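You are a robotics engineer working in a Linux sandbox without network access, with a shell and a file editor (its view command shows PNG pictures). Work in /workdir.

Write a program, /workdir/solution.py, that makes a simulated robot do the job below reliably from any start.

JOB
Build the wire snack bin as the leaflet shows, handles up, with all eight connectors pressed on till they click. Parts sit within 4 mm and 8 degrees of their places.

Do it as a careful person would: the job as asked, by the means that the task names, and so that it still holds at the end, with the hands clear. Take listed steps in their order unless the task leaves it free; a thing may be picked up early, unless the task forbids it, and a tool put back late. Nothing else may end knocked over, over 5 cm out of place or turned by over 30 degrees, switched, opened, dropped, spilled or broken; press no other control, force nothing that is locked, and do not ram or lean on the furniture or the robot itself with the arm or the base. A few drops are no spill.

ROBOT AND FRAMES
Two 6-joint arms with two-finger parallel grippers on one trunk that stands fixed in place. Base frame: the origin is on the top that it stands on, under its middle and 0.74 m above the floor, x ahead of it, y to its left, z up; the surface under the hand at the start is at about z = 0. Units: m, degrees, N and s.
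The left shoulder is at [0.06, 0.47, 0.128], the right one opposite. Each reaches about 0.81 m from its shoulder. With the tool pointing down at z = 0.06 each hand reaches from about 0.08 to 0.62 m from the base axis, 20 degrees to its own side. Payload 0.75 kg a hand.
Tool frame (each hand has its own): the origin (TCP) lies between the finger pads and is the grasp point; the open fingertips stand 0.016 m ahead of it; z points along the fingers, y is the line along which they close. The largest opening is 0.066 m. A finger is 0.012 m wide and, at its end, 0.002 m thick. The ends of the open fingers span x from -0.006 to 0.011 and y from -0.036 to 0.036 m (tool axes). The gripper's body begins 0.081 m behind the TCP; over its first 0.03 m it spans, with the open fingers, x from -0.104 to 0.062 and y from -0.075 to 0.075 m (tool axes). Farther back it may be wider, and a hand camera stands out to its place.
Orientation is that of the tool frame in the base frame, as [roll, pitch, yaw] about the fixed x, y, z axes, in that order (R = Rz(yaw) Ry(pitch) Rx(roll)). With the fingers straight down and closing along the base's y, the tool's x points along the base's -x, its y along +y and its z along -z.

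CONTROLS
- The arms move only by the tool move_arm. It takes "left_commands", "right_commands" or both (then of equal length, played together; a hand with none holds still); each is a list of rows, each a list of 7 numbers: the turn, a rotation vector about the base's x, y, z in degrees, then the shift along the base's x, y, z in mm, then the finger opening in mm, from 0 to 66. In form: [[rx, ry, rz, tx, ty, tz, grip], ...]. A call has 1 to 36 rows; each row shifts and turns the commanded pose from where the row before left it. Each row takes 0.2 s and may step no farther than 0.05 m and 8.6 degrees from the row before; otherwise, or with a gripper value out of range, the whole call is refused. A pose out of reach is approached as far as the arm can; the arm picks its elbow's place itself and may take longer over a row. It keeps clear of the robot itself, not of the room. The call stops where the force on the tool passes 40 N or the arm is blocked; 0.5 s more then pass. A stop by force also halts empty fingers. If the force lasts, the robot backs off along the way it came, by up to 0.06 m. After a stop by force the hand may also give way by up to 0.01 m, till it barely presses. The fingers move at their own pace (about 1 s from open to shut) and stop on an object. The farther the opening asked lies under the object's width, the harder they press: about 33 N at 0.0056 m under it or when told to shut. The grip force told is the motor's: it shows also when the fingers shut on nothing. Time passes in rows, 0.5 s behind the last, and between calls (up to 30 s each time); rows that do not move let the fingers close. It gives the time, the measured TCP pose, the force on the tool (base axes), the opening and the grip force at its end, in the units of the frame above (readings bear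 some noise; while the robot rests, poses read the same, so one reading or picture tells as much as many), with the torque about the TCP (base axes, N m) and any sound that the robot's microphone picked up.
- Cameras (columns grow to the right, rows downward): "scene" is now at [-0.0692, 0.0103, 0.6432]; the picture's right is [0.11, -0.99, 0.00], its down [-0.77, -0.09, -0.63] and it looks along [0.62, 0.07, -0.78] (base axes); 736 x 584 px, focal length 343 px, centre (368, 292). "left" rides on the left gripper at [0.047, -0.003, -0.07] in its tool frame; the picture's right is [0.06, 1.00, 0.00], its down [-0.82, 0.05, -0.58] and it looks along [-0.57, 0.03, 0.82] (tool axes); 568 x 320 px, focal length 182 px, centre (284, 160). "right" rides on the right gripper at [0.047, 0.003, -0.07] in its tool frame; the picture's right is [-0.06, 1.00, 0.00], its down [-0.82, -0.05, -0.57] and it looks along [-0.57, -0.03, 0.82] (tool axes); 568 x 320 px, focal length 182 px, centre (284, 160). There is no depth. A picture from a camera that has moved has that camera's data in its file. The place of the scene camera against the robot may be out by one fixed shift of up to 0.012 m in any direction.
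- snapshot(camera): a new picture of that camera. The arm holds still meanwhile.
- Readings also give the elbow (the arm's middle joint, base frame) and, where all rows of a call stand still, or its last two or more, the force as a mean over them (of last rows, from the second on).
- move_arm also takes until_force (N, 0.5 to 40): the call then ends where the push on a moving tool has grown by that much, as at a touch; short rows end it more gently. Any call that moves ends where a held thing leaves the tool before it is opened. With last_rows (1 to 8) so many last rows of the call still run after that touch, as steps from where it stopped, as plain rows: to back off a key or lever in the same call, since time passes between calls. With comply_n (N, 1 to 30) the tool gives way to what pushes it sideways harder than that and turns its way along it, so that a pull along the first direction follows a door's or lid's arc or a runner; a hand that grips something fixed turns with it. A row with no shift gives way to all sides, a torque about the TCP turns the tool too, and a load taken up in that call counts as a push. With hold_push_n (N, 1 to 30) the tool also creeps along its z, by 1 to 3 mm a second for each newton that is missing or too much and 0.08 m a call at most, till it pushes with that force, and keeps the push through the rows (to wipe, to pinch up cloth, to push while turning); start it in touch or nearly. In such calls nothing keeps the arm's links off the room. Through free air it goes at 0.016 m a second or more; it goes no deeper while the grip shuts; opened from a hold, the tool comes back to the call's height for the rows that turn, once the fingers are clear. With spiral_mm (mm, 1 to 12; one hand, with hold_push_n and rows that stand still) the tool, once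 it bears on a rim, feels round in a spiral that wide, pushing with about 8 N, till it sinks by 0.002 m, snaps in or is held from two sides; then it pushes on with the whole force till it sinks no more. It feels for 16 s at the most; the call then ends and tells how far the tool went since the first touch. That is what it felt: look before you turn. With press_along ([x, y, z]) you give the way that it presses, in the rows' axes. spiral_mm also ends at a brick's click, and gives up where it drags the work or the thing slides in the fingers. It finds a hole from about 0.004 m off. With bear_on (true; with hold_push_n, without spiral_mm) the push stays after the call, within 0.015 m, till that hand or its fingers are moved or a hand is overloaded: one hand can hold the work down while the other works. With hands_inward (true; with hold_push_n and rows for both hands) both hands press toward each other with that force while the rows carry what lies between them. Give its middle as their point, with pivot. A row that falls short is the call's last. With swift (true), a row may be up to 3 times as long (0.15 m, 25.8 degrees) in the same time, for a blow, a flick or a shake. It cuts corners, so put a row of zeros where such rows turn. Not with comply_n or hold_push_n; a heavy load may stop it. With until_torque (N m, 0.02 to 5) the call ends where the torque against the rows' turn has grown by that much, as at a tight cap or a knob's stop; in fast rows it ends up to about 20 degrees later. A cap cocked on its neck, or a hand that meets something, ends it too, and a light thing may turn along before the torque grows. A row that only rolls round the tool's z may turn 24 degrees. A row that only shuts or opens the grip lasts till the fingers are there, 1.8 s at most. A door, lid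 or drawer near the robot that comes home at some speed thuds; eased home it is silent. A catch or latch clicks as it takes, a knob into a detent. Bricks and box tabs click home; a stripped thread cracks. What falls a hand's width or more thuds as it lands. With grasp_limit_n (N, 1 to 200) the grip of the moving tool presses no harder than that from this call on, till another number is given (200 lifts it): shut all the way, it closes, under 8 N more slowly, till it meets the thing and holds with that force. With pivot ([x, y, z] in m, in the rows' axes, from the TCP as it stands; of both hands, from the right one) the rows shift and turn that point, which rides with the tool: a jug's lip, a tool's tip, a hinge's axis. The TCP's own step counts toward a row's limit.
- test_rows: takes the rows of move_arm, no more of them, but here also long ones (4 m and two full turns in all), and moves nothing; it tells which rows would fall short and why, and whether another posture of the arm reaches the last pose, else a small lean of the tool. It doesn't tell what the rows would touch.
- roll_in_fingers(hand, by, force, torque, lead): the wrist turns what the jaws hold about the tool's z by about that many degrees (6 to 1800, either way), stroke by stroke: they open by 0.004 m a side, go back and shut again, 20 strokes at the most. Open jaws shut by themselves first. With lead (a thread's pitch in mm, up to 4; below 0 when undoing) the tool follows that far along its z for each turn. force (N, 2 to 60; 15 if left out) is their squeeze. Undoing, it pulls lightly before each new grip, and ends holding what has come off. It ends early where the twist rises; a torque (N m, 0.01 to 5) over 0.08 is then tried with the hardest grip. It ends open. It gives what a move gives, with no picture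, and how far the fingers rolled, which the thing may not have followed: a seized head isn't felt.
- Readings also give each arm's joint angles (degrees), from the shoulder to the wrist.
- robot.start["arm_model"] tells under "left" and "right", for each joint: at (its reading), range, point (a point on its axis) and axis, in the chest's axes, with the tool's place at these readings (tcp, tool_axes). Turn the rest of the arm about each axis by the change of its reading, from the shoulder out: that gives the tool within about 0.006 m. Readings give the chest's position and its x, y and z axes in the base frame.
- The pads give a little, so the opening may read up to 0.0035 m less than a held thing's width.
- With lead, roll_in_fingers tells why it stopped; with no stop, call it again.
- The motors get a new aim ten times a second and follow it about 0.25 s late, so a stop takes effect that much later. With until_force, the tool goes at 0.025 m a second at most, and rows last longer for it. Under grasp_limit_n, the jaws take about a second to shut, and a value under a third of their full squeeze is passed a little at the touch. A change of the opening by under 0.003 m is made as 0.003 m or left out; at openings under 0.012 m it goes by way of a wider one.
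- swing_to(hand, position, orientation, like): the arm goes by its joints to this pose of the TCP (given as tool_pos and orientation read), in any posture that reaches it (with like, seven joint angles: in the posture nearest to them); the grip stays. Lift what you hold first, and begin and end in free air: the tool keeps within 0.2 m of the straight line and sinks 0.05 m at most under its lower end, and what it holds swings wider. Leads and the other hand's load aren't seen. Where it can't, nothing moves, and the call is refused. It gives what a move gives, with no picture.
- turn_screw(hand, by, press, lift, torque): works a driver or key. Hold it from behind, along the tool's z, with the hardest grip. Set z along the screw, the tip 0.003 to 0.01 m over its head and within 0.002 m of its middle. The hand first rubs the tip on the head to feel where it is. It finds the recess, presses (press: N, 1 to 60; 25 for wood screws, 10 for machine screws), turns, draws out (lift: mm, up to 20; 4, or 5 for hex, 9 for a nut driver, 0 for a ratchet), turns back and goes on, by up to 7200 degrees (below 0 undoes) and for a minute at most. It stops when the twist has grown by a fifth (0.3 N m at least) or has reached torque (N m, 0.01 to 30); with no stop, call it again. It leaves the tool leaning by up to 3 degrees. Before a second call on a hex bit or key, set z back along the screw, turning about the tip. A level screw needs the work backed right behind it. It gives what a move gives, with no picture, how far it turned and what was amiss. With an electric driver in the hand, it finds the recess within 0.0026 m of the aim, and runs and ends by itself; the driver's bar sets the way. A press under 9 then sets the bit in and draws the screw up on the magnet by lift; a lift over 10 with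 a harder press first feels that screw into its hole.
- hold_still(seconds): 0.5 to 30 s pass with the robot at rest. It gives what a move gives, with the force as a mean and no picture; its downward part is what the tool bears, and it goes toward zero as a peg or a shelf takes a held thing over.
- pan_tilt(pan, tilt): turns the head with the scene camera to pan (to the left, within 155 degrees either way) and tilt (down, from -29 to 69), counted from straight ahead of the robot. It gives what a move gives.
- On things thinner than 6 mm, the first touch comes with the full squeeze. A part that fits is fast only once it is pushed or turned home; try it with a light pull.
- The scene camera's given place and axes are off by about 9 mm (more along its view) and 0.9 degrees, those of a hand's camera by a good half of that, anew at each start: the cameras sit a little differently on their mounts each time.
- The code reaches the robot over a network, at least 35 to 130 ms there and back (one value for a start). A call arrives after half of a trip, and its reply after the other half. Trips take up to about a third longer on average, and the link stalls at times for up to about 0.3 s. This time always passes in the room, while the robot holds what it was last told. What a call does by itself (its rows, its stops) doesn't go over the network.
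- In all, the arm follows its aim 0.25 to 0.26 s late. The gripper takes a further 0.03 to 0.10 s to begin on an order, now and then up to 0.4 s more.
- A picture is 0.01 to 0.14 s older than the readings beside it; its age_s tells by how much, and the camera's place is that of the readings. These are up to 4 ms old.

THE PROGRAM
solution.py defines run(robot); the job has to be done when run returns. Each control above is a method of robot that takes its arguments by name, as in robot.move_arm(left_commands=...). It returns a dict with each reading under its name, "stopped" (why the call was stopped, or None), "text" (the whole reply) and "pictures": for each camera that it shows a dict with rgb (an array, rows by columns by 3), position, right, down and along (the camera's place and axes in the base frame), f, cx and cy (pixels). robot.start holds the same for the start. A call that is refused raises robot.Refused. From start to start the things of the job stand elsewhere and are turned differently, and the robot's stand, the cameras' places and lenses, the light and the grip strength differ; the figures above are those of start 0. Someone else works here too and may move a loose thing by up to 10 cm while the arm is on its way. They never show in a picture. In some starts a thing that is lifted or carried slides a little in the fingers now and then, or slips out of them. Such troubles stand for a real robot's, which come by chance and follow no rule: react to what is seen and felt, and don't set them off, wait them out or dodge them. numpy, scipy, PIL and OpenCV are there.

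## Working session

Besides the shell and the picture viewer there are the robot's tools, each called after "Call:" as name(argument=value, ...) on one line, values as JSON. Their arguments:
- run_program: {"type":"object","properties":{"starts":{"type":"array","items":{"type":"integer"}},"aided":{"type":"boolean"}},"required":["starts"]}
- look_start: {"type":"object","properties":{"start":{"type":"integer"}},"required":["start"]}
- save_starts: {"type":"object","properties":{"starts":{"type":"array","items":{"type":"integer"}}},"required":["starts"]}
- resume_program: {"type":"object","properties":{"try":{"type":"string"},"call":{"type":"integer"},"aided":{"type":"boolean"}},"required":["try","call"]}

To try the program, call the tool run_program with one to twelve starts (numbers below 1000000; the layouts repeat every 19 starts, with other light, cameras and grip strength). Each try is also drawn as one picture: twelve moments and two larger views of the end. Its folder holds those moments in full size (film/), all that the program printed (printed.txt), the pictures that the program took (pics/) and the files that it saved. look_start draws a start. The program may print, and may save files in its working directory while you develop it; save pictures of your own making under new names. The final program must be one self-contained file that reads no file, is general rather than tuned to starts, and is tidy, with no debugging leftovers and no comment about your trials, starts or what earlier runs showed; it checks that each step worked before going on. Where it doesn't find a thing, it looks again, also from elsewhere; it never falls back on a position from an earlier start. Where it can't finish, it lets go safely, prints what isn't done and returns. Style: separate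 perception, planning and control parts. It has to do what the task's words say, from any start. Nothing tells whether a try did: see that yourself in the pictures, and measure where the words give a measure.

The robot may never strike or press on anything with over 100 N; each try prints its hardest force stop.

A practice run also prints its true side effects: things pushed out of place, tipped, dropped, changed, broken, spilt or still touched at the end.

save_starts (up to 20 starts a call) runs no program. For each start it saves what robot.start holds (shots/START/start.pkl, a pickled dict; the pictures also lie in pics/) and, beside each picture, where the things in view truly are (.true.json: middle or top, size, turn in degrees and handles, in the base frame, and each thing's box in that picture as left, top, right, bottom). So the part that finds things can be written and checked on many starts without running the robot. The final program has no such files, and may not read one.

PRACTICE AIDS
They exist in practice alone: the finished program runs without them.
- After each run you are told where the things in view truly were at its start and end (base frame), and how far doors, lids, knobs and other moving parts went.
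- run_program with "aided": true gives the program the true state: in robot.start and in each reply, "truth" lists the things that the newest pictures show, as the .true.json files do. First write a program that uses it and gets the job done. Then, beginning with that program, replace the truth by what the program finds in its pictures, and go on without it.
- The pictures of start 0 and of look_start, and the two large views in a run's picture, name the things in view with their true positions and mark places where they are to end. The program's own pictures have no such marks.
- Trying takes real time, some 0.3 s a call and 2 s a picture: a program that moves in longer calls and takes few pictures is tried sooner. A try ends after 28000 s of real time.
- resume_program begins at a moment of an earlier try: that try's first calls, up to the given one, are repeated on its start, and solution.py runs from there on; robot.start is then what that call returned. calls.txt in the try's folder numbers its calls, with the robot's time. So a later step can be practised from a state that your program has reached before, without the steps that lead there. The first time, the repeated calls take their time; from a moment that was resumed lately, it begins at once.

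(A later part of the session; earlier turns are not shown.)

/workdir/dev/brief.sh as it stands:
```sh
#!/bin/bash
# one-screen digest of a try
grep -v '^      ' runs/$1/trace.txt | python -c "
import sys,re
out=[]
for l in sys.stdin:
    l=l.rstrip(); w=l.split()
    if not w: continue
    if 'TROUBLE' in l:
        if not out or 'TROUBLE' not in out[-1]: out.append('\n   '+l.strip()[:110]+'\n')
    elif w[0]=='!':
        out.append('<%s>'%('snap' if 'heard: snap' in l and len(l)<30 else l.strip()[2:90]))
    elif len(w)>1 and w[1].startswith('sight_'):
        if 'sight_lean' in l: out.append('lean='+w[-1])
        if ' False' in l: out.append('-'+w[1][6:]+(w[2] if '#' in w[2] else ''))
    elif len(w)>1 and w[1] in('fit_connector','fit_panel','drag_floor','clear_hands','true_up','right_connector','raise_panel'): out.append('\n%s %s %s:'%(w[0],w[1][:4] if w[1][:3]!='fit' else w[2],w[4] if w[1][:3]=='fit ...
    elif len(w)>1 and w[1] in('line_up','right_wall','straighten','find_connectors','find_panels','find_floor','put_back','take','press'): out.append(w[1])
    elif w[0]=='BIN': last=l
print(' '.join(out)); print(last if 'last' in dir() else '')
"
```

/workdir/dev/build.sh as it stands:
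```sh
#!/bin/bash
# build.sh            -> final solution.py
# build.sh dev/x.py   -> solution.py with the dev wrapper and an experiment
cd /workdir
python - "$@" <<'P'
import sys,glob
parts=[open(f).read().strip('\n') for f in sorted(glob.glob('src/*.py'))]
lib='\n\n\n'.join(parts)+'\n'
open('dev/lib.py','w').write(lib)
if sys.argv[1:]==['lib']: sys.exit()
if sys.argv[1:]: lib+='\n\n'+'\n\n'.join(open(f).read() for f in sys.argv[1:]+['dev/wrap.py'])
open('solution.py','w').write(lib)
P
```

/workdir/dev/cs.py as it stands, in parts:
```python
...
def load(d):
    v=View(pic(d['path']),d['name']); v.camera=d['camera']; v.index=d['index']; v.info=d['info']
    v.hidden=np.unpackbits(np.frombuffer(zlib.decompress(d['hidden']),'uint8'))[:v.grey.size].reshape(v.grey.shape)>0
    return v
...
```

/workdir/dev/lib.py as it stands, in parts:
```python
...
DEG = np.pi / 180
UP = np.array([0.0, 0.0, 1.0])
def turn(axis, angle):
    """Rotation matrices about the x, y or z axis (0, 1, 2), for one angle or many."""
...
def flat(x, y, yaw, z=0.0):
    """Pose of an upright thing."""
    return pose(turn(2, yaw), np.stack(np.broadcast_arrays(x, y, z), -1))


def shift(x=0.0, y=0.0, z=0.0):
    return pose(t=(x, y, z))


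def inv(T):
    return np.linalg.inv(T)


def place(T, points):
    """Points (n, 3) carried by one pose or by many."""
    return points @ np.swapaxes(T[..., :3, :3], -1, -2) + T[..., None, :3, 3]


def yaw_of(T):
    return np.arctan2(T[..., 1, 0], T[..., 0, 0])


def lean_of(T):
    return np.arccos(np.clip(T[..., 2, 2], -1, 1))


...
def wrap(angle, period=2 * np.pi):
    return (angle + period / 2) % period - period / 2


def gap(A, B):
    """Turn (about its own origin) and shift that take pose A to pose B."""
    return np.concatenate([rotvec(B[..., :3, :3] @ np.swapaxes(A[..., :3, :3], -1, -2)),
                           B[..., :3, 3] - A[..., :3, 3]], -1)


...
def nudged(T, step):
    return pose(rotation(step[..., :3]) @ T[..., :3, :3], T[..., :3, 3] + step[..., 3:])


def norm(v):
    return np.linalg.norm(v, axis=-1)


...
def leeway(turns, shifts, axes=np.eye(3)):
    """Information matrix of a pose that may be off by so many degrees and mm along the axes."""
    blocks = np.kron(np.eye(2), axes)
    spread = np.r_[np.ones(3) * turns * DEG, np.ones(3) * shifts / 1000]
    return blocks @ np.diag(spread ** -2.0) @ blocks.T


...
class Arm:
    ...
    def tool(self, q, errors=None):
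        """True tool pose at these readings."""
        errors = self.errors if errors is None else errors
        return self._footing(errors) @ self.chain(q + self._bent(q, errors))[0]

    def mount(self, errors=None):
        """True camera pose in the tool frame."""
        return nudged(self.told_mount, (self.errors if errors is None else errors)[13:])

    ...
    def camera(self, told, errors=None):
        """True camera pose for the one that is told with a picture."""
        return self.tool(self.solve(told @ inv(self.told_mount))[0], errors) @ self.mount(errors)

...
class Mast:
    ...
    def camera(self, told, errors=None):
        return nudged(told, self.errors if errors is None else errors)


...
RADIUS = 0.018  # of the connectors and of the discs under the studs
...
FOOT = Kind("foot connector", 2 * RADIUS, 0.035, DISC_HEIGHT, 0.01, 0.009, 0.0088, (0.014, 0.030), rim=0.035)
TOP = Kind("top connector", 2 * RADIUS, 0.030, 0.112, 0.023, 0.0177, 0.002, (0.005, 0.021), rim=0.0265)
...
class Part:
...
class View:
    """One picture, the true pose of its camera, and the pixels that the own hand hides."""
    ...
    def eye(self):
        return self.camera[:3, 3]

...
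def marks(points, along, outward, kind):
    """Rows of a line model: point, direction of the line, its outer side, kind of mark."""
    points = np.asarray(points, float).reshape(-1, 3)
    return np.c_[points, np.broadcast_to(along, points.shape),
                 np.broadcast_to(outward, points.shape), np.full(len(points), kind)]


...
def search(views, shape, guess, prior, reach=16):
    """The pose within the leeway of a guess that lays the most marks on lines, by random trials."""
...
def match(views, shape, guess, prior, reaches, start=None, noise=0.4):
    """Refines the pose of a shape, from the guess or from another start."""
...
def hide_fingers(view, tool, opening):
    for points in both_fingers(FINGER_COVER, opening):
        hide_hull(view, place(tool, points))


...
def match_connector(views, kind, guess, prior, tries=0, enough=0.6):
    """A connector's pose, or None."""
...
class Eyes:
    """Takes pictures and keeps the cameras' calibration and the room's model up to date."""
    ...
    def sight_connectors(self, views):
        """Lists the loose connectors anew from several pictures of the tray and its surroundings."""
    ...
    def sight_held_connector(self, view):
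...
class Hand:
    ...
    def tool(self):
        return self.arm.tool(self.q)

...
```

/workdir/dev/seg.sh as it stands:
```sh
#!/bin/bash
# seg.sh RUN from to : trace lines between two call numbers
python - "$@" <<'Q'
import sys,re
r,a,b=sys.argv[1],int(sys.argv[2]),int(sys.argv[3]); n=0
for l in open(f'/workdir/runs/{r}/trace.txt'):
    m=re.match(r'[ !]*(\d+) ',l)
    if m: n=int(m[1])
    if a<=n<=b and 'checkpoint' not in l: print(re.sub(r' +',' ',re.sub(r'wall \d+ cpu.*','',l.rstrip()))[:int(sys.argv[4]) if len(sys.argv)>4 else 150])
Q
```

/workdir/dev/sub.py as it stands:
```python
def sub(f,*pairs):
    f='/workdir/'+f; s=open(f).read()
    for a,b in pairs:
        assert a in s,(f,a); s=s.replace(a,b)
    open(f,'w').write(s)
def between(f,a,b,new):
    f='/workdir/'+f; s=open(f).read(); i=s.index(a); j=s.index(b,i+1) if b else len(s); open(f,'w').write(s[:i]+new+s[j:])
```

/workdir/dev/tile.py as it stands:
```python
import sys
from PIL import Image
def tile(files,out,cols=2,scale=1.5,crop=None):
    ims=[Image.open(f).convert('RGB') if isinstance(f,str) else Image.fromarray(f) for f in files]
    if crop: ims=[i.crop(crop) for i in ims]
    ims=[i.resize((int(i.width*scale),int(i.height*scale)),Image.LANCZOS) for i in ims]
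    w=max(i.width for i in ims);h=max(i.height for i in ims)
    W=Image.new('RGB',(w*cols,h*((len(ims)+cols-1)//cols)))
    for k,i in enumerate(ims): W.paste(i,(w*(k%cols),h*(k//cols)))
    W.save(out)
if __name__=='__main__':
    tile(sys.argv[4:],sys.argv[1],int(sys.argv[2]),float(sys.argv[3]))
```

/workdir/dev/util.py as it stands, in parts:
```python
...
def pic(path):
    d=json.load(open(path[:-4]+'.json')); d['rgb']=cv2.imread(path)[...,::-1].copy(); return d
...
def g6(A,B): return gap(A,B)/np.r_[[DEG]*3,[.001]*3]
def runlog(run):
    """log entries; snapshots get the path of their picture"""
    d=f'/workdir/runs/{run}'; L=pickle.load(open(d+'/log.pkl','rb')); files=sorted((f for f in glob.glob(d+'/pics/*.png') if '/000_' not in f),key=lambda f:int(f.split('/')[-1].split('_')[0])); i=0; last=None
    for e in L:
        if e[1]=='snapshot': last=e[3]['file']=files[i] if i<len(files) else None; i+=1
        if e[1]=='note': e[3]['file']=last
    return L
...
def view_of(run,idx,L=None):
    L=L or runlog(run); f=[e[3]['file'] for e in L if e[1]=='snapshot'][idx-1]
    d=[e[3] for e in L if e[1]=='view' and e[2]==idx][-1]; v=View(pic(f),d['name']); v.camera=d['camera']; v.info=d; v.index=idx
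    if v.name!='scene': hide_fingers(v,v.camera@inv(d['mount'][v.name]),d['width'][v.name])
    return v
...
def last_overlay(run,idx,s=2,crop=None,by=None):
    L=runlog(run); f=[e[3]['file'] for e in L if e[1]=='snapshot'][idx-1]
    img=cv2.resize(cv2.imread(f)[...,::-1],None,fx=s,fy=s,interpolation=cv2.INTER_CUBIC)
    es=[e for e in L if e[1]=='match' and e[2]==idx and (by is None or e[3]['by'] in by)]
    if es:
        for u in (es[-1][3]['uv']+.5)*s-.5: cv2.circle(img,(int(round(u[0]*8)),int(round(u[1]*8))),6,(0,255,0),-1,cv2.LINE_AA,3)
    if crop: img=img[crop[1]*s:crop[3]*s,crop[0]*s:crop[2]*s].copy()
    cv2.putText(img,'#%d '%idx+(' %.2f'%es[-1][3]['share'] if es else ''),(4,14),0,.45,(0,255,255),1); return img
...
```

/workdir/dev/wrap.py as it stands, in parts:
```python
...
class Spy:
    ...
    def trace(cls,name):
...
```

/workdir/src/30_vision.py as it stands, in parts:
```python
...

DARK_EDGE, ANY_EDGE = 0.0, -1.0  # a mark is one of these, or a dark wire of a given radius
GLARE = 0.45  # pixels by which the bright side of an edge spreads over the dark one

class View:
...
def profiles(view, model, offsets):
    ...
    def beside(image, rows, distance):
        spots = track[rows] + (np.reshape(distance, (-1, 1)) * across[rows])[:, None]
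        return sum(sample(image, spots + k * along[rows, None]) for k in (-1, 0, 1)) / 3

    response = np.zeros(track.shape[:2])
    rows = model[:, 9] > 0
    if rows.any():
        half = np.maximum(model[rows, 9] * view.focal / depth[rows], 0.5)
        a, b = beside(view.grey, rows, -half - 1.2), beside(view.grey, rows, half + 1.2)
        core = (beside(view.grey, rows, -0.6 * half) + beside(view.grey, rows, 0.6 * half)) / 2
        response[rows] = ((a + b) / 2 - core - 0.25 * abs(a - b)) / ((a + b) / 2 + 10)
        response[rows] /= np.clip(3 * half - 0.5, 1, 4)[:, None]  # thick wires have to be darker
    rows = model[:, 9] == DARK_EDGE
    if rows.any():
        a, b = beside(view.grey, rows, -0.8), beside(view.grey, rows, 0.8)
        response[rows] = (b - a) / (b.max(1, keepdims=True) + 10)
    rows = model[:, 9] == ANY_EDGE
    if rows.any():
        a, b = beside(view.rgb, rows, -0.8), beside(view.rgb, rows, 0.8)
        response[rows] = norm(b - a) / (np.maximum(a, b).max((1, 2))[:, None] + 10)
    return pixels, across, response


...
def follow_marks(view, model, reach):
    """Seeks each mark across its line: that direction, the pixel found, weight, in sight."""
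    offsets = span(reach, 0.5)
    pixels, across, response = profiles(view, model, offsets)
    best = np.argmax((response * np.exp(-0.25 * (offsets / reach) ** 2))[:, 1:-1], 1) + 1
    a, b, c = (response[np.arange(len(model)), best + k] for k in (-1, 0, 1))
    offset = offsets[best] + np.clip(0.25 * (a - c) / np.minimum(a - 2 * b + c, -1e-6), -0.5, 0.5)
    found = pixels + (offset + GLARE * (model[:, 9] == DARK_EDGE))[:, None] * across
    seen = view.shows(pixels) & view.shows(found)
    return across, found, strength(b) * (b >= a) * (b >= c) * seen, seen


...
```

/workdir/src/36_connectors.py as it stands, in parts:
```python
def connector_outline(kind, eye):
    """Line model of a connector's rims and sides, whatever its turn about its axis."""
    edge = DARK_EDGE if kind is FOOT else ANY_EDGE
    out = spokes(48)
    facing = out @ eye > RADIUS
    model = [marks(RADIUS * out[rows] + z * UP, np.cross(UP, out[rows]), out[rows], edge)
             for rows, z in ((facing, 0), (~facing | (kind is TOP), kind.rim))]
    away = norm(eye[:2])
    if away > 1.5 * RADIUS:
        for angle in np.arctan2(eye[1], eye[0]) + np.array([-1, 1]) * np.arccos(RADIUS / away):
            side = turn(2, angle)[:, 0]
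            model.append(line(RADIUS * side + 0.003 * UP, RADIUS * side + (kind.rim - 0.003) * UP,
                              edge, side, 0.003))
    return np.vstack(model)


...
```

```bash
cd /workdir; cat > /tmp/t3.py <<'E'
from util import *
ims=[last_overlay('017_start80',i,3,(190,90,400,290),by=['match_connector']) for i in (35,37,51)]
cv2.imwrite('/tmp/o.png',np.hstack(ims)[...,::-1])
L=runlog('017_start80')
for i in 35,37,51:
    v=view_of('017_start80',i,L); print(i,180-lean_of(v.info['tool']['left'])/DEG,[(round(e[3]['share'],2),e[3]['count']) for e in L if e[1]=='match' and e[2]==i and e[3]['by']=='match_connector'])
E
dev/py /tmp/t3.py; cat dev/t_heldc.py; grep -h sight_held_connector runs/01[67]*/trace.txt | tr -d '[]' | awk '{d=sqrt($8*$8+$9*$9+$10*$10); if (d>2.5||$4!="True") print $3,$4,$5,$6,$7,$8,$9,$10}'; grep -h sight_held_connector runs/01[67]*/trace.txt | wc -l
```

```text
35 58.953640831201724 [(np.float64(0.55), 29)]
37 56.53739621942492 [(np.float64(0.6), 30)]
51 59.45083151697598 [(np.float64(0.58), 32)]
import sys,pickle,re; sys.path.insert(0,'/workdir/dev')
from util import *
rows=[]
for run in sys.argv[1:]:
    L=runlog(run); T=open(f'runs/{run}/trace.txt').read().split('\n')
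    snapsL=[e for e in L if e[1]=='snapshot']
    for i,l in enumerate(T):
        m=re.match(r' *(\d+) sight_held_connector left#(\d+) (\w+) \[(.*)\]',l)
        if not m: continue
        idx=int(m[2]); d=[e[3] for e in L if e[1]=='view' and e[2]==idx][-1]; truth=snapsL[idx-1][3]['truth']
        name,held=d['load']['left']; kind=FOOT if 'foot' in name else TOP
        corr=np.array(m[4].split(),float)*np.r_[[DEG]*3,[.001]*3]
        B=d['tool']['left']@held; A=d['tool']['left']@nudged(held,corr)
        fl=[t for t in truth if 'floor' in t['name']]; cs=[t for t in truth if name in t['name']]
        if not fl or not cs: continue
        F=flat(*fl[0]['centre'][:2],fl[0]['yaw']*DEG)
        if abs(wrap(yaw_of(F)-yaw_of(d['floor'])))>np.pi/2: F=F@flat(0,0,np.pi)
        mid=lambda X:place(inv(d['floor'])@X,np.array([[0,0,kind.height/2]]))[0]
        c=min(cs,key=lambda t:norm(place(inv(F),np.array([t['centre']]))[0]-mid(B))); p=place(inv(F),np.array([c['centre']]))[0]
        ye=lambda X:wrap(yaw_of(X)-yaw_of(d['floor'])-(c['yaw']*DEG-yaw_of(F)),np.pi/2)/DEG
        j=next(k for k in range(i,len(T)) if re.match(r'\d+ (press|lift|line_up|clear)',T[k])); k=next(k for k in range(j,len(T)) if 'let_go' in T[k] or k==len(T)-1)
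        last=re.findall(r'\[(.*?)\]',T[j-1]); ok=any('snap' in x for x in T[i:k])
        rows.append((kind is FOOT,m[3]=='True',c['tilt']-lean_of(B)/DEG,c['tilt']-lean_of(A)/DEG,ye(B),ye(A),*(mid(B)-p)*1000,*(mid(A)-p)*1000))
        if kind is FOOT: print(run[-2:],m[1],m[3][0],'tilt true %d bef %.1f aft %.1f'%(c['tilt'],lean_of(B)/DEG,lean_of(A)/DEG),'yaw %.1f %.1f'%(ye(B),ye(A)),'pos',((mid(B)-p)*1000).round(1),((mid(A)-p)*1000).round(1),'| end',np.array(last[0].split(),float).round(1) if last else '','OK' if ok else 'stuck')
R=np.array(rows,float)
for f in 1,0: print('foot' if f else 'top','rms',np.sqrt((R[(R[:,0]==f)&(R[:,1]==1),2:]**2).mean(0)).round(2))
left#94 True 0.34 -1.74 4.4 0.94 0.78 -4.56
left#97 True -2.68 0.02 -6.24 -0.76 1.16 3.82
left#100 True 2.22 0.31 3.91 -1.18 -1.42 3.07
left#40 True -2.59 -1.58 -2.36 0.32 -0.92 -3.8
left#42 True -0.42 0.73 0.34 -0.13 0.71 3.32
left#142 True 0.61 0.44 -0.22 -0.75 -0.07 -3.47
left#265 True -0.28 0.55 -1.32 -0.87 0.13 -4.04
left#79 True -0.4 -0.8 0.2 0.86 0.35 -3.58
left#82 True 0.14 2.9 -0.9 -0.11 -0.18 3.41
left#89 True -0.37 0.75 -0.11 1.36 0.33 -2.54
left#35 True 0.65 -3.13 -0.38 1.49 -0.91 -8.85
left#37 True -1.76 -1.33 -1.32 0.92 0.36 -5.91
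left#39 True 2.77 -0.23 2.63 -0.67 -0.74 4.23
230
```

View /tmp/o.png

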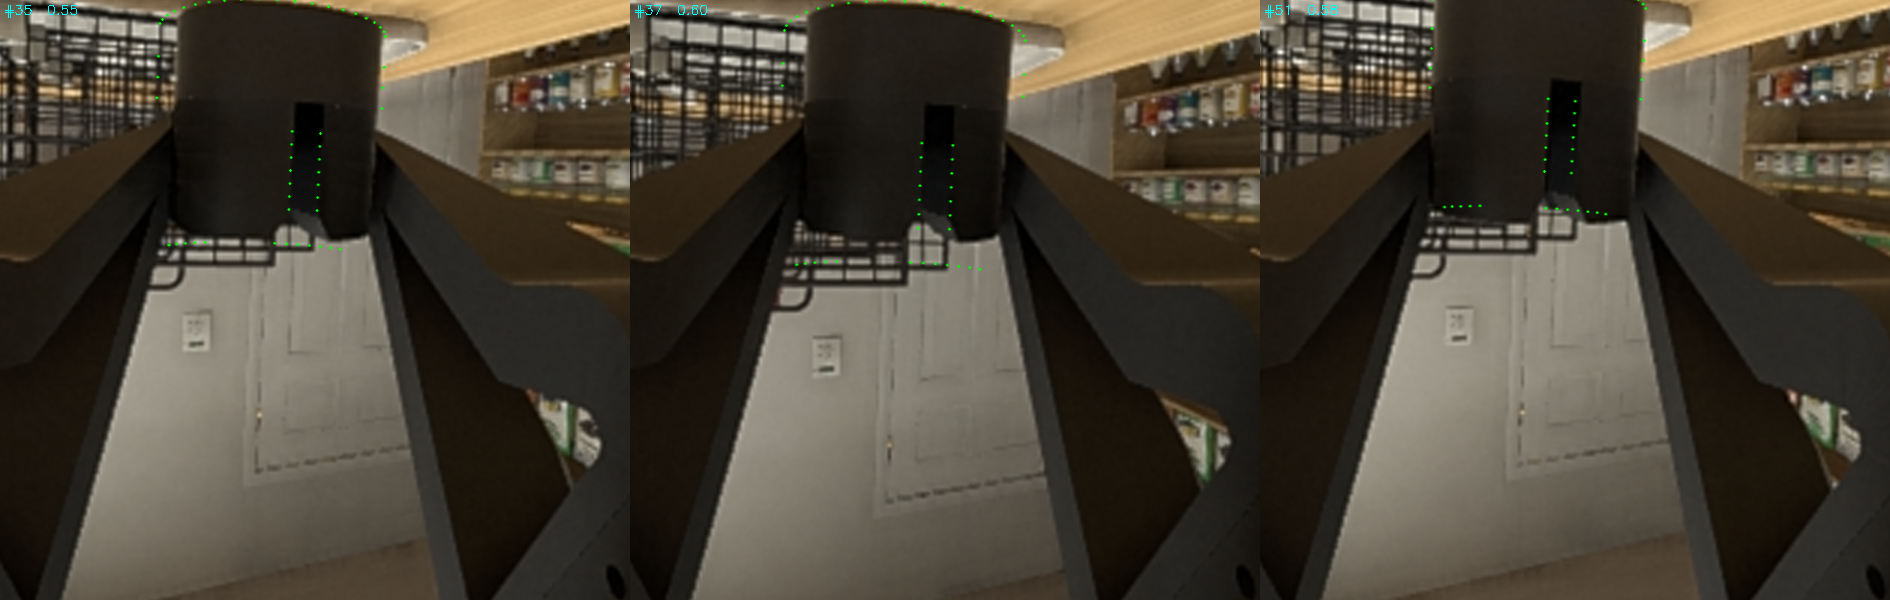

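```bash
cd /workdir
cat > dev/t_held2.py <<'E'
from util import *
import re,os,lib
def cases():
    if os.path.exists('/tmp/held.pkl'): return pickle.load(open('/tmp/held.pkl','rb'))
    C=[]
    for d in sorted(glob.glob('/workdir/runs/01[567]_*')):
        run=d.split('/')[-1]
        if run=='017_start63': continue
        L=runlog(run); sn=[e for e in L if e[1]=='snapshot']
        for l in open(d+'/trace.txt'):
            m=re.match(r' *(\d+) sight_held_connector left#(\d+)',l)
            if not m: continue
            idx=int(m[2]); info=[e[3] for e in L if e[1]=='view' and e[2]==idx][-1]; truth=sn[idx-1][3]['truth']+sn[idx-2][3]['truth']
            name,held=info['load']['left']; B=info['tool']['left']@held
            fl=[t for t in truth if 'floor' in t['name']]; cs=[t for t in truth if name in t['name']]
            if not fl or not cs: continue
            F=flat(*fl[0]['centre'][:2],fl[0]['yaw']*DEG)
            if abs(wrap(yaw_of(F)-yaw_of(info['floor'])))>np.pi/2: F=F@flat(0,0,np.pi)
            X=info['floor']@inv(F); c=min(cs,key=lambda t:norm(place(X,np.array([t['centre']]))[0]-B[:3,3]))
            C.append((run,idx,sn[idx-1][3]['file'],info,place(X,np.array([c['centre']]))[0],c['yaw']*DEG+yaw_of(X)))
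    pickle.dump(C,open('/tmp/held.pkl','wb')); return C
class H: pass
R=[]
for run,idx,f,info,p,yaw in cases():
    v=View(pic(f),'left'); v.camera=info['camera']; hide_fingers(v,v.camera@inv(info['mount']['left']),info['width']['left'])
    name,held=info['load']['left']; kind=FOOT if 'foot' in name else TOP
    h=H(); h.load=Part(kind,held.copy()); h.arm=H(); h.arm.mount=lambda:info['mount']['left']; e=H(); e.hands={'left':h}
    ok=Eyes.sight_held_connector(e,v); tool=v.camera@inv(info['mount']['left']); T=tool@h.load.pose
    err=(place(T,np.array([[0,0,kind.height/2]]))[0]-p)*1000; ye=wrap(yaw_of(T)-yaw,np.pi/2)/DEG; tilt=180-lean_of(tool)/DEG
    R.append((kind is FOOT,ok,tilt,*err,ye))
    if norm(err[:2])>3.3 or abs(err[2])>2.5 or not ok or abs(ye)>3: print(run[-2:],idx,name[:3],ok,'tilt %.0f'%tilt,err.round(1),'yaw %.1f'%ye,'moved',g6(held,h.load.pose).round(1))
R=np.array(R,float)
for n,s in (('foot',(R[:,0]==1)&(R[:,2]<45)),('foot steep',(R[:,0]==1)&(R[:,2]>=45)),('top',R[:,0]==0)): print(n,s.sum(),R[s,1].mean(),np.sqrt((R[s,3:]**2).mean(0)).round(2))
E
bash dev/build.sh lib; dev/py dev/t_held2.py
cat > /tmp/e4.py <<'E'
import sys; sys.path.insert(0,'/workdir/dev')
from sub import sub, between
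sub('src/36_connectors.py',('''    model = [marks(RADIUS * out[rows] + z * UP, np.cross(UP, out[rows]), out[rows], edge)
             for rows, z in ((facing, 0), (~facing | (kind is TOP), kind.rim))]''','''    upper = facing if eye[2] < kind.rim else ~facing | (kind is TOP)
    model = [marks(RADIUS * out[rows] + z * UP, np.cross(UP, out[rows]), out[rows] + way * UP, edge)
             for rows, z, way in ((facing, 0, -1), (upper, kind.rim, 1))]'''))
E
python /tmp/e4.py; bash dev/build.sh lib; echo; dev/py dev/t_held2.py
```

```text
59 91 top True tilt 21 [-1.1  1.4  2.7] yaw 0.8 moved [ 0.1 -0.6 -1.   0.4 -0.2 -2.3]
59 94 top True tilt 19 [-2.8  3.2  6.7] yaw -4.2 moved [ 0.3 -1.7  4.4  0.9  0.8 -4.6]
59 97 top True tilt 18 [-1.3  2.4  2.9] yaw 3.9 moved [-2.7  0.  -6.2 -0.8  1.2  3.8]
61 40 foo True tilt 60 [-2.5  3.4  1.6] yaw 1.9 moved [-2.6 -1.6 -2.4  0.3 -0.9 -3.8]
60 87 top True tilt 29 [-1.4  0.3  1.1] yaw -4.2 moved [ 2.1 -0.4  2.5  0.1 -0.5 -1.1]
65 79 top True tilt 21 [-2.2  2.9  4.6] yaw -1.4 moved [-0.4 -0.8  0.2  0.9  0.3 -3.6]
80 35 foo True tilt 59 [-4.   8.1  2.8] yaw 0.3 moved [ 0.6 -3.1 -0.4  1.5 -0.9 -8.9]
80 37 foo True tilt 57 [-5.3 13.5  5.8] yaw 2.3 moved [-1.8 -1.3 -1.3  0.9  0.4 -5.9]
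80 39 foo True tilt 55 [-4.   9.4  3.2] yaw -1.6 moved [ 2.8 -0.2  2.6 -0.7 -0.7  4.2]
80 41 foo True tilt 55 [-3.2  7.2  3.7] yaw -1.0 moved [ 0.   0.8 -0.6 -0.9  0.3  0.9]
foot 114 1.0 [0.77 0.64 0.44 1.24]
foot steep 8 1.0 [3.17 7.08 2.92 1.51]
top 99 1.0 [0.94 0.96 1.29 1.08]

59 91 top True tilt 21 [-1.1  1.4  2.7] yaw 0.8 moved [ 0.1 -0.6 -1.   0.4 -0.2 -2.3]
59 94 top True tilt 19 [-2.8  3.2  6.7] yaw -4.2 moved [ 0.3 -1.7  4.4  0.9  0.8 -4.6]
59 97 top True tilt 18 [-1.3  2.4  2.9] yaw 3.9 moved [-2.7  0.  -6.2 -0.8  1.2  3.8]
60 87 top True tilt 29 [-1.4  0.3  1.1] yaw -4.2 moved [ 2.1 -0.4  2.5  0.1 -0.5 -1.1]
65 79 top True tilt 21 [-2.2  2.9  4.6] yaw -1.4 moved [-0.4 -0.8  0.2  0.9  0.3 -3.6]
80 37 foo True tilt 57 [-4.4  8.9  3.8] yaw -0.4 moved [ 0.9  0.3 -0.2  0.2 -0.4 -1.4]
80 39 foo True tilt 55 [-4.9 11.   3.6] yaw -2.8 moved [ 3.8  0.3  3.2  0.1 -1.2  2.4]
80 41 foo True tilt 55 [-1.3  3.2  1.7] yaw 0.8 moved [-1.7  1.7 -1.2 -1.6  0.9  5.5]
foot 114 1.0 [0.77 0.64 0.44 1.24]
foot steep 8 1.0 [2.47 5.14 2.   1.47]
top 99 1.0 [0.94 0.96 1.29 1.08]
```

```bash
cd /workdir; cat > /tmp/t3.py <<'E'
from util import *
ims=[last_overlay(r,i,3,(205,40,385,260),by=['match_connector']) for r,i in (('016_start59',91),('016_start59',94),('017_start65',79),('017_start60',87))]
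cv2.imwrite('/tmp/o.png',np.hstack(ims)[...,::-1])
E
dev/py /tmp/t3.py
```

```text
(no output)
```

View /tmp/o.png

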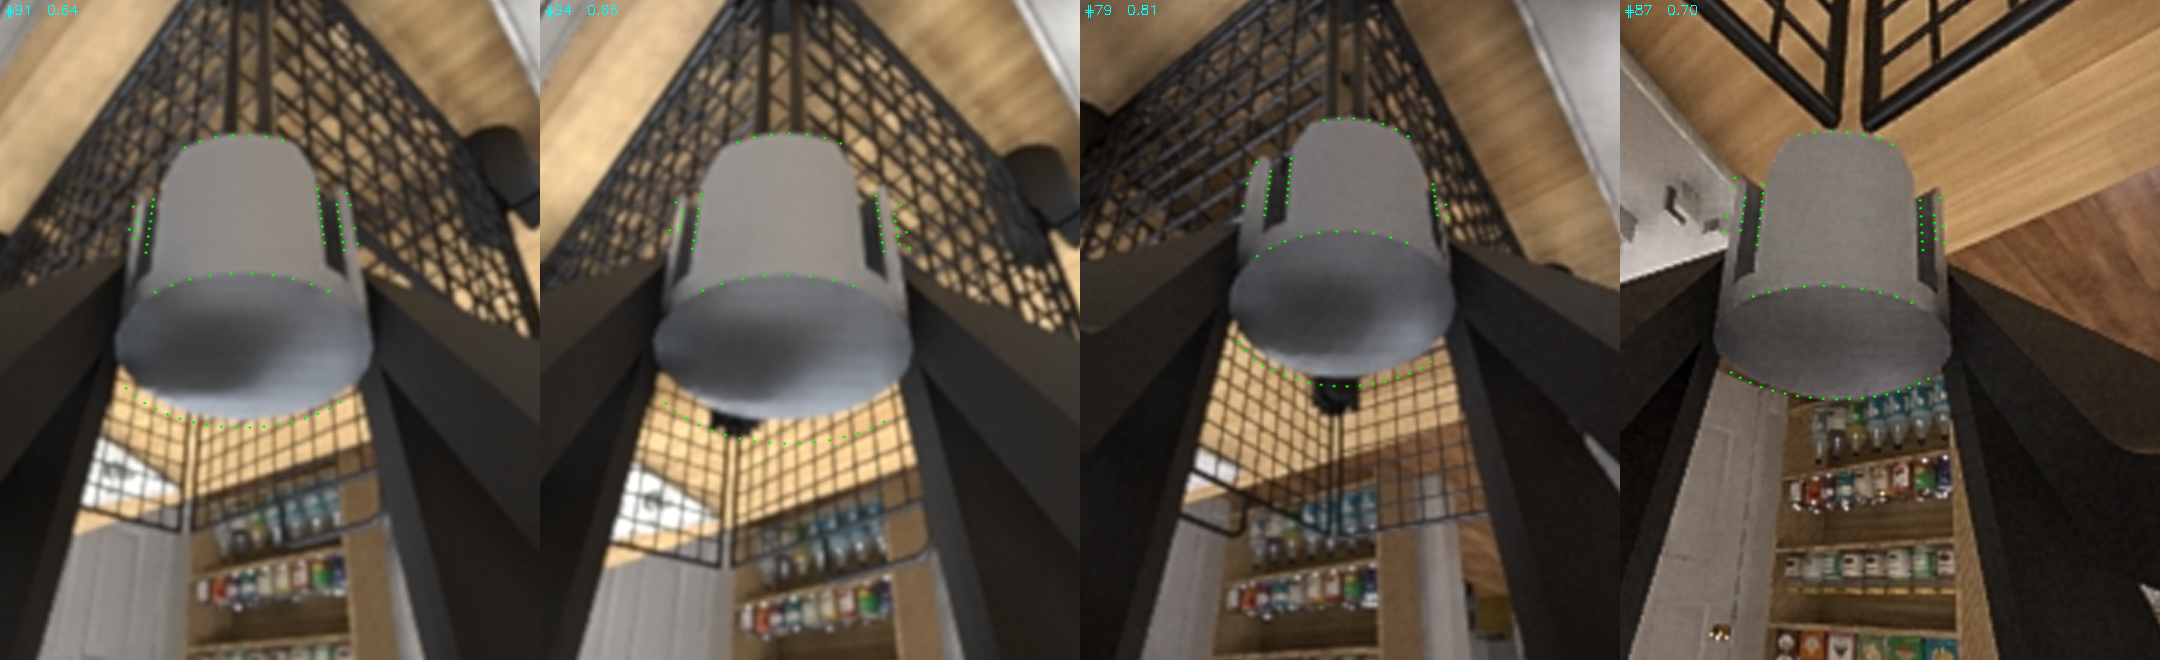

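```bash
cd /workdir; cat > /tmp/e5.py <<'E'
import sys; sys.path.insert(0,'/workdir/dev')
from sub import sub, between
sub('dev/t_held2.py',("R=[]\n","R=[]; SL=float(sys.argv[1]) if len(sys.argv)>1 else 0\n"),
("    h=H(); h.load","    if run=='017_start80' and idx in(37,39,41) or run=='016_start59' and idx in(94,97,100) or run=='016_start61' and idx==42: continue\n    held=inv(info['tool']['left'])@shift(z=SL/1000)@info['tool']['left']@held\n    h=H(); h.load"))
sub('src/30_vision.py',('''DARK_EDGE, ANY_EDGE = 0.0, -1.0  # a mark is one of these, or a dark wire of a given radius
''','''# A mark is a dark wire of a given radius, or one of these; an outline has a plain surface inside it.
DARK_EDGE, DARK_OUTLINE, ANY_EDGE, ANY_OUTLINE = 0.0, -1.0, -2.0, -3.0
'''),
('''    rows = model[:, 9] == DARK_EDGE
    if rows.any():
        a, b = beside(view.grey, rows, -0.8), beside(view.grey, rows, 0.8)
        response[rows] = (b - a) / (b.max(1, keepdims=True) + 10)
    rows = model[:, 9] == ANY_EDGE
    if rows.any():
        a, b = beside(view.rgb, rows, -0.8), beside(view.rgb, rows, 0.8)
        response[rows] = norm(b - a) / (np.maximum(a, b).max((1, 2))[:, None] + 10)
''','''    for kind in np.unique(model[~rows, 9]):
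        rows = model[:, 9] == kind
        image = view.grey if kind > ANY_EDGE else view.rgb
        contrast = np.asarray if kind > ANY_EDGE else norm
        a, b = beside(image, rows, -0.8), beside(image, rows, 0.8)
        step = contrast(b - a)
        if kind in (DARK_OUTLINE, ANY_OUTLINE):
            inside = [beside(image, rows, -0.8 - deep * view.focal / depth[rows]) for deep in PLAIN]
            step -= 0.8 * np.max([contrast(c - a) for c in inside], 0).clip(0)
        response[rows] = step / (np.maximum(a, b).reshape(len(a), -1).max(1, keepdims=True) + 10)
'''),
('GLARE = 0.45','PLAIN = 0.001, 0.002, 0.0035  # how far inside an outline its surface is tested\nGLARE = 0.45'),
('GLARE * (model[:, 9] == DARK_EDGE))','GLARE * np.isin(model[:, 9], (DARK_EDGE, DARK_OUTLINE)))'))
sub('src/36_connectors.py',('edge = DARK_EDGE if kind is FOOT else ANY_EDGE','edge = DARK_OUTLINE if kind is FOOT else ANY_OUTLINE'))
E
cp -r src /tmp/src_before_plain; python - <<'E'
import sys; sys.path.insert(0,'/workdir/dev')
s=open('/tmp/e5.py').read(); exec(s[:s.index("sub('src/30_vision.py'")])
open('/tmp/e5.py','w').write(s[:s.index("sub('dev/t_held2")]+s[s.index("sub('src/30_vision.py'"):])
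E
dev/py dev/t_held2.py 4 | tail -8; python /tmp/e5.py; bash dev/build.sh lib; echo NEW; dev/py dev/t_held2.py 0;  dev/py dev/t_held2.py 4 | tail -12
```

```text
59 91 top True tilt 21 [-1.6  1.8  3.3] yaw 0.9 moved [ 0.1 -0.6 -1.1  2.2 -0.4  0.7]
60 79 top True tilt 21 [-3.1  1.6  2.9] yaw -2.7 moved [ 0.9 -0.6  2.8  1.4 -0.   1.3]
60 87 top True tilt 29 [-1.5  0.4  1.2] yaw -4.3 moved [ 2.1 -0.4  2.6  2.1 -0.5  2.3]
65 82 top True tilt 19 [-2.4  2.5  6.6] yaw -5.6 moved [ 2.2 -0.1  4.4  1.8 -1.1  0.9]
77 89 top True tilt 22 [-1.2  1.8  2.8] yaw -0.2 moved [-0.5  1.2  0.   3.4  0.5  0.5]
foot 114 0.9912280701754386 [0.81 0.64 0.61 1.32]
foot steep 4 1.0 [0.94 0.3  0.42 1.27]
top 96 1.0 [1.01 1.07 1.35 1.55]
NEW
48 24 foo False tilt 20 [-2.  -0.7  1.2] yaw -1.0 moved [0. 0. 0. 0. 0. 0.]
50 89 top True tilt 21 [ 1.2 -3.9 -1.9] yaw -0.0 moved [ 0.6 -0.9 -0.1 -1.6 -0.8  3.4]
57 89 top True tilt 20 [5.8 3.  3.7] yaw -3.5 moved [ 0.8 -1.4  1.9  4.6  0.  -4.8]
61 89 top True tilt 29 [ 4.8 -1.3 -1.3] yaw 9.7 moved [-4.7 -1.5 -8.3 -2.8  0.4  3.8]
60 87 top True tilt 29 [-1.4  0.1  1. ] yaw -4.2 moved [ 2.  -0.5  2.6 -0.  -0.6 -0.9]
72 95 top True tilt 20 [-2.4 -2.8 -1.9] yaw -7.3 moved [ 2.3 -2.   7.4 -2.6  0.   4.1]
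72 99 top True tilt 36 [ 2.4 -5.  -0.3] yaw -8.7 moved [ 4.5 -3.   6.6 -3.1 -0.5  4. ]
foot 114 0.9912280701754386 [0.77 0.63 0.43 1.26]
foot steep 4 1.0 [0.91 0.26 0.43 1.29]
top 96 1.0 [1.19 1.13 0.88 1.96]
57 100 top True tilt 22 [-2.2  1.  -0.9] yaw 3.2 moved [-1.3  0.1 -3.6  2.   0.   2.9]
61 89 top True tilt 29 [ 4.7 -1.3 -1.2] yaw 9.7 moved [-4.7 -1.4 -8.3 -0.7  0.4  7.2]
60 87 top True tilt 29 [-1.3  0.1  1. ] yaw -3.9 moved [ 1.7 -0.5  2.4  1.9 -0.4  2.7]
65 82 top True tilt 19 [-4.4  4.2 10.9] yaw 8.5 moved [-3.2 -2.3 -8.6  2.4 -0.8 -3.8]
72 99 top True tilt 36 [0.3 0.7 1.9] yaw 3.9 moved [-2.9 -1.  -3.7  3.2  0.3  1.6]
foot 114 1.0 [0.78 0.64 0.46 1.29]
foot steep 4 1.0 [0.92 0.26 0.42 1.8 ]
top 96 1.0 [1.06 0.93 1.37 1.83]
```

```bash
cd /workdir; cat > /tmp/e6.py <<'E'
import sys; sys.path.insert(0,'/workdir/dev')
from sub import sub, between
between('src/45_eyes.py','    def sight_held_connector','    def sight_panels','''    def sight_held_connector(self, view):
        """Measures how a connector sits in the fingers, where it may have turned or slid."""
        hand = self.hands[view.name]
        tool = view.camera @ inv(hand.arm.mount())
        guess, shape = tool @ hand.load.pose, partial(connector_shape, hand.load.kind)
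        prior = leeway([0.7, 1.2, 3], [2, 0.5, 2.5], turn(2, yaw_of(tool)))
        found = match([view], shape, guess, prior, (2, 1.5), search([view], shape, guess, prior))
        if found.share > 0.45:
            hand.load.pose = inv(tool) @ found.pose
        return found.share > 0.45

''')
E
python /tmp/e6.py; bash dev/build.sh lib; dev/py dev/t_held2.py 0;  dev/py dev/t_held2.py 4 | tail -12;  dev/py dev/t_held2.py 7 | tail -12
```

```text
44 24 foo False tilt 18 [ 0.  -0.4  0. ] yaw -0.3 moved [0. 0. 0. 0. 0. 0.]
48 22 foo False tilt 21 [-1.8  0.2  0.6] yaw -0.8 moved [0. 0. 0. 0. 0. 0.]
67 22 foo False tilt 20 [-0.7  0.3  0.1] yaw -0.6 moved [0. 0. 0. 0. 0. 0.]
foot 114 0.9736842105263158 [0.77 0.64 0.43 1.23]
foot steep 4 1.0 [0.92 0.24 0.43 1.77]
top 96 1.0 [0.85 0.82 0.75 1.  ]
48 22 foo False tilt 21 [-1.8  0.2  4.6] yaw -0.8 moved [0. 0. 0. 0. 0. 0.]
48 24 foo False tilt 20 [-2.  -0.6  5.2] yaw -1.0 moved [0. 0. 0. 0. 0. 0.]
65 82 top True tilt 19 [-1.4  2.6  5.8] yaw -1.8 moved [ 0.3  0.   1.1  1.5 -0.1  1.9]
67 22 foo False tilt 20 [-0.7  0.3  4.1] yaw -0.6 moved [0. 0. 0. 0. 0. 0.]
foot 114 0.9736842105263158 [0.79 0.63 0.86 1.22]
foot steep 4 1.0 [0.92 0.26 0.41 1.72]
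top 96 1.0 [0.86 0.86 0.98 1.05]
65 82 top True tilt 19 [-2.   3.6  7.2] yaw -0.8 moved [ 0.  -0.4  0.1  2.9  0.2  3.1]
67 22 foo False tilt 20 [-0.7  0.3  7.1] yaw -0.6 moved [0. 0. 0. 0. 0. 0.]
67 35 foo False tilt 45 [0.5 0.1 7.1] yaw 0.1 moved [0. 0. 0. 0. 0. 0.]
68 24 foo False tilt 21 [ 0.  -0.3  8.5] yaw 1.5 moved [0. 0. 0. 0. 0. 0.]
68 88 top True tilt 21 [4.8 1.6 4.8] yaw 2.8 moved [-0.5 -1.9 -2.1  3.7 -0.2  1.1]
68 92 top False tilt 21 [0.9 0.3 8.2] yaw 0.1 moved [0. 0. 0. 0. 0. 0.]
72 87 top False tilt 20 [0.6 1.2 8.1] yaw -0.4 moved [0. 0. 0. 0. 0. 0.]
72 95 top False tilt 20 [ 0.4 -0.9  8. ] yaw 0.4 moved [0. 0. 0. 0. 0. 0.]
80 51 foo False tilt 60 [ 0.1 -1.4  6.7] yaw -2.6 moved [0. 0. 0. 0. 0. 0.]
foot 114 0.9122807017543859 [0.83 0.62 2.33 1.19]
foot steep 4 0.25 [0.35 0.74 5.91 1.83]
top 96 0.96875 [1.05 0.96 1.99 1.16]
```

```bash
cd /workdir; sed -i 's/found.share > 0.45/found.share > 0.3/; s/search(\[view\], shape, guess, prior))/search([view], shape, guess, prior, 24))/; s/leeway(\[0.7, 1.2, 3\], \[2, 0.5, 2.5\]/leeway([0.7, 1.2, 3], [2, 0.5, 3]/' src/45_eyes.py; bash dev/build.sh lib; dev/py dev/t_held2.py 0;  dev/py dev/t_held2.py 4 | tail -8;  dev/py dev/t_held2.py 7 | tail -8; ls dev/t_*.py | tr '\n' ' '; bash dev/seg.sh 017_start77 150 175 150 | grep -v '^ [0-9]* \[' | head -20;  bash dev/brief.sh 017_start77 | grep -B2 -A3 TROUBLE | cut -c1-150
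```

```text
foot 114 1.0 [0.74 0.63 0.41 1.28]
foot steep 4 1.0 [0.93 0.25 0.42 1.73]
top 96 1.0 [0.84 0.82 0.75 1.  ]
48 22 foo True tilt 21 [-3.8  0.2  1.9] yaw -0.5 moved [-0.2 -0.5 -0.3  2.7 -0.   1.9]
65 82 top True tilt 19 [-0.9  2.1  4.2] yaw -1.7 moved [ 0.5  1.4  0.9  1.6 -0.2  3.5]
foot 114 1.0 [0.85 0.64 0.48 1.26]
foot steep 4 1.0 [0.93 0.25 0.41 1.7 ]
top 96 1.0 [0.85 0.84 0.89 1.05]
48 22 foo True tilt 21 [-5.4  0.1  2.8] yaw -0.9 moved [-0.1 -0.4  0.1  4.9 -0.1  3.3]
48 24 foo True tilt 20 [-1.8 -1.2  2.1] yaw -3.3 moved [ 0.6 -0.1  2.2  1.9 -0.5  5.9]
65 82 top True tilt 19 [-1.4  2.7  5.9] yaw -1.4 moved [ 0.3 -0.   0.7  2.4 -0.1  4.7]
67 22 foo False tilt 20 [-0.7  0.3  7.1] yaw -0.6 moved [0. 0. 0. 0. 0. 0.]
67 35 foo True tilt 45 [-0.5  0.9  5.3] yaw 0.9 moved [-0.6 -0.3 -0.5  2.1  0.1  0.4]
foot 114 0.9912280701754386 [0.93 0.64 0.98 1.27]
foot steep 4 1.0 [0.94 0.27 0.39 1.64]
top 96 1.0 [0.86 0.86 1.   1.06]
dev/t_calls.py dev/t_floor.py dev/t_held.py dev/t_held2.py dev/t_heldc.py dev/t_plan.py dev/t_press.py dev/t_push.py dev/t_rack.py dev/t_sink.py dev/t_site.py dev/t_tops.py dev/t_truth.py dev/t_unsnapped.py dev/t_wall.py dev/t_why.py  ! 151 heard: snap
153 let_go left 
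 BIN [ 0.3 -2.9 4.2] f[-110 -75 24 y-1 t0] f[-110 75 24 y-2 t0] f[110 -75 24 y-0 t0] f[110 75 24 y-1 t0]
155 next_seat 
155 fit_panel long panel 0 
155 fetch_panel long panel 
 159 sight_panel False [0. 0. 0. 0. 0. 0.]
 TROUBLE in fetch_panel the long panel is no longer in its place
 TROUBLE in fit_panel the long panel is no longer in its place
 BIN [ 0.3 -2.9 4.2] f[-110 -75 24 y-1 t0] f[-110 75 24 y-2 t0] f[110 -75 24 y-0 t0] f[110 75 24 y-1 t0]
159 clear_hands 
160 survey 
160 look_over_table 
 161 sight_floor scene#38 True [-0.18 0.4 0.57] cost 99 n 6
 161 sight_fixtures scene#38 None
161 find_floor left right 
 163 sight_floor left#39 False [0. 0. 0.] cost 99 n 6
 165 sight_floor left#40 True [-0.02 -0.07 0.08] cost 100 n 6
166 find_panels 
 170 sight_panels None
131 foot 0: take line_up -floorleft#35 press <snap> 
155 long 0: -panel 
   TROUBLE in fetch_panel the long panel is no longer in its place
 
159 clea : find_floor -floorleft#39 find_panels find_connectors 
177 long 0: take take line_up -floorleft#51 -floorleft#54 
```

```bash
cd /workdir; cat > dev/t_loose.py <<'E'
from util import *
import re,os,lib
def cases():
    if os.path.exists('/tmp/loose.pkl'): return pickle.load(open('/tmp/loose.pkl','rb'))
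    C=[];D=[]
    for d in sorted(glob.glob('/workdir/runs/01[67]_*')):
        run=d.split('/')[-1]
        if run=='017_start63': continue
        L=runlog(run); sn=[e for e in L if e[1]=='snapshot']; V={e[2]:e[3] for e in L if e[1]=='view'}
        cks=sorted(glob.glob(d+'/ck_*'),key=lambda f:int(f.split('_')[-1][:-4])); room=pickle.load(open(cks[0],'rb')).room
        first=True
        for l in open(d+'/trace.txt'):
            m=re.match(r' *(\d+) sight_connector left#(\d+) (\w+)',l)
            if m:
                idx=int(m[2]); ms=[e[3] for e in L if e[1]=='match' and e[2]==idx]
                tool=V[idx]['tool']['left']@shift(z=.045); cs=[t for t in sn[idx-1][3]['truth'] if 'connector' in t['name'] and 'tray' not in t['name']]
                c=min(cs,key=lambda t:norm(t['centre']-tool[:3,3]))
                if m[3]=='True': C.append((run,idx,sn[idx-1][3]['file'],V[idx],'foot' in c['name'],ms[-1]['pose']))
            m=re.match(r' *(\d+) sight_connectors',l)
            if m and first:
                first=False; k=[i for i,e in enumerate(sn) if e[0]==int(m[1])][0]
                D.append((run,[(sn[i][3]['file'],V[i+1]) for i in range(k-2,k+1)],room))
    pickle.dump((C,D),open('/tmp/loose.pkl','wb')); return C,D
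def mk(f,info):
    v=View(pic(f),'left'); v.camera=info['camera']; hide_fingers(v,v.camera@inv(info['mount']['left']),info['width']['left']); return v
C,D=cases(); rng=np.random.default_rng(0); R=[]
for run,idx,f,info,foot,T in C:
    g=nudged(T,np.r_[0,0,rng.normal()*2*DEG,rng.normal(size=2)*.0015,0]); r=match_connector([mk(f,info)],FOOT if foot else TOP,g,Eyes.STANDING,20)
    e=g6(T,r.pose) if r else np.full(6,np.nan); R.append((foot,r.share if r else 0,*e))
    if not r or norm(e[3:])>1.5 or abs(e[2])>2.5: print(run[-2:],idx,foot,r and round(r.share,2),e.round(1))
R=np.array(R,float)
for k in 1,0: s=R[:,0]==k; print(k,s.sum(),np.percentile(R[s,1],[0,5,50]),np.sqrt(np.nanmean(R[s,2:]**2,0)))
class H: pass
for run,vs,room in D:
    before=[p for p in room.loose if p.kind.slots]; e=H(); e.room=room; e.STANDING=Eyes.STANDING; Eyes.sight_connectors(e,[mk(*v) for v in vs])
    now=[p for p in room.loose if p.kind.slots]
    print(run[-2:],sum(any(p.kind is o.kind and norm(gap(p.pose,o.pose)[3:])<.003 for o in before) for p in now),len(now),end='; ')
E
dev/py dev/t_loose.py; echo; dev/py dev/t_tops.py 016_start61 016_start59 016_start56 016_start50 016_start53 016_start57 | tail -1; dev/py - <<'E'
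from util import *
L=runlog('017_start77')
for i in 36,37: print([(round(e[3]['share'],2),e[3]['count']) for e in L if e[1]=='match' and e[2]==i][-11:])
for e in L:
    if e[1]=='snapshot' and e[0] in(1,2,3,158,159,161): print(e[0],[(t['centre'],t['tilt']) for t in e[3]['truth'] if 'long' in t['name']])
cv2.imwrite('/tmp/o.png',np.hstack([last_overlay('017_start77',36,2),last_overlay('017_start77',37,3,(380,150,620,363))[:639].repeat(1,0)[:640] if False else cv2.resize(last_overlay('017_start77',37,3,(380,150,620,363)),(720,640))])[...,::-1])
E
```

```text
50 29 True 0.87 [-0.   0.1  2.7 -0.  -0.   0. ]
52 39 True 0.87 [-0.   0.   2.7 -0.  -0.   0.1]
53 31 True 0.9 [-0.1 -0.  -2.7 -0.   0.   0.1]
57 118 False None [nan nan nan nan nan nan]
61 35 True 0.63 [ 0.  -0.1 -3.2 -0.1  0.   0.1]
61 38 True 0.7 [-0.1  0.   3.2 -0.1  0.   0.1]
62 27 True 0.84 [-0.1 -0.  -3.2 -0.  -0.1  0.1]
62 30 True 0.82 [ 0.1  0.1  3.3 -0.1  0.   0. ]
64 31 True 0.79 [-0.   0.1 -3.3 -0.1 -0.   0.1]
68 21 True 0.75 [ 0.  -0.1  2.9  0.   0.1  0.1]
1 89 [0.63 0.7  0.84] [0.06 0.07 1.35 0.06 0.05 0.07]
0 90 [0.   0.69 0.81] [0.25 0.15 0.29 0.13 0.16 0.31]
50 8 8; 51 8 8; 52 8 8; 53 7 7; 54 8 8; 55 8 8; 56 8 8; 57 7 7; 59 7 7; 61 6 6; 60 8 8; 62 8 8; 64 8 8; 65 8 8; 66 8 8; 67 8 8; 68 8 8; 72 8 8; 77 8 8; 78 8 8; 80 8 8; 
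top 0.7508210640021785 1.9823904192508517 wall 0.7315948061876476 1.976761642648317 0.3023255813953488
[(np.float64(0.54), 116), (np.float64(0.53), 115), (np.float64(0.31), 68), (np.float64(0.53), 115), (np.float64(0.54), 116), (np.float64(0.54), 116), (np.float64(0.53), 114), (np.float64(0.36), 78), (np.float64(0.41), 109), (np.float64(0.49), 105)]
[(np.float64(0.54), 116), (np.float64(0.53), 115), (np.float64(0.31), 68), (np.float64(0.53), 115), (np.float64(0.54), 116), (np.float64(0.54), 116), (np.float64(0.53), 114), (np.float64(0.36), 78), (np.float64(0.41), 109), (np.float64(0.49), 105)]
3 [([0.486, -0.285, 0.073], 2), ([0.498, -0.19, 0.073], 2)]
158 [([0.486, -0.285, 0.073], 2), ([0.498, -0.19, 0.073], 2)]
159 [([0.486, -0.285, 0.073], 2), ([0.498, -0.19, 0.073], 2)]
161 [([0.486, -0.285, 0.073], 2), ([0.498, -0.19, 0.073], 2)]
```

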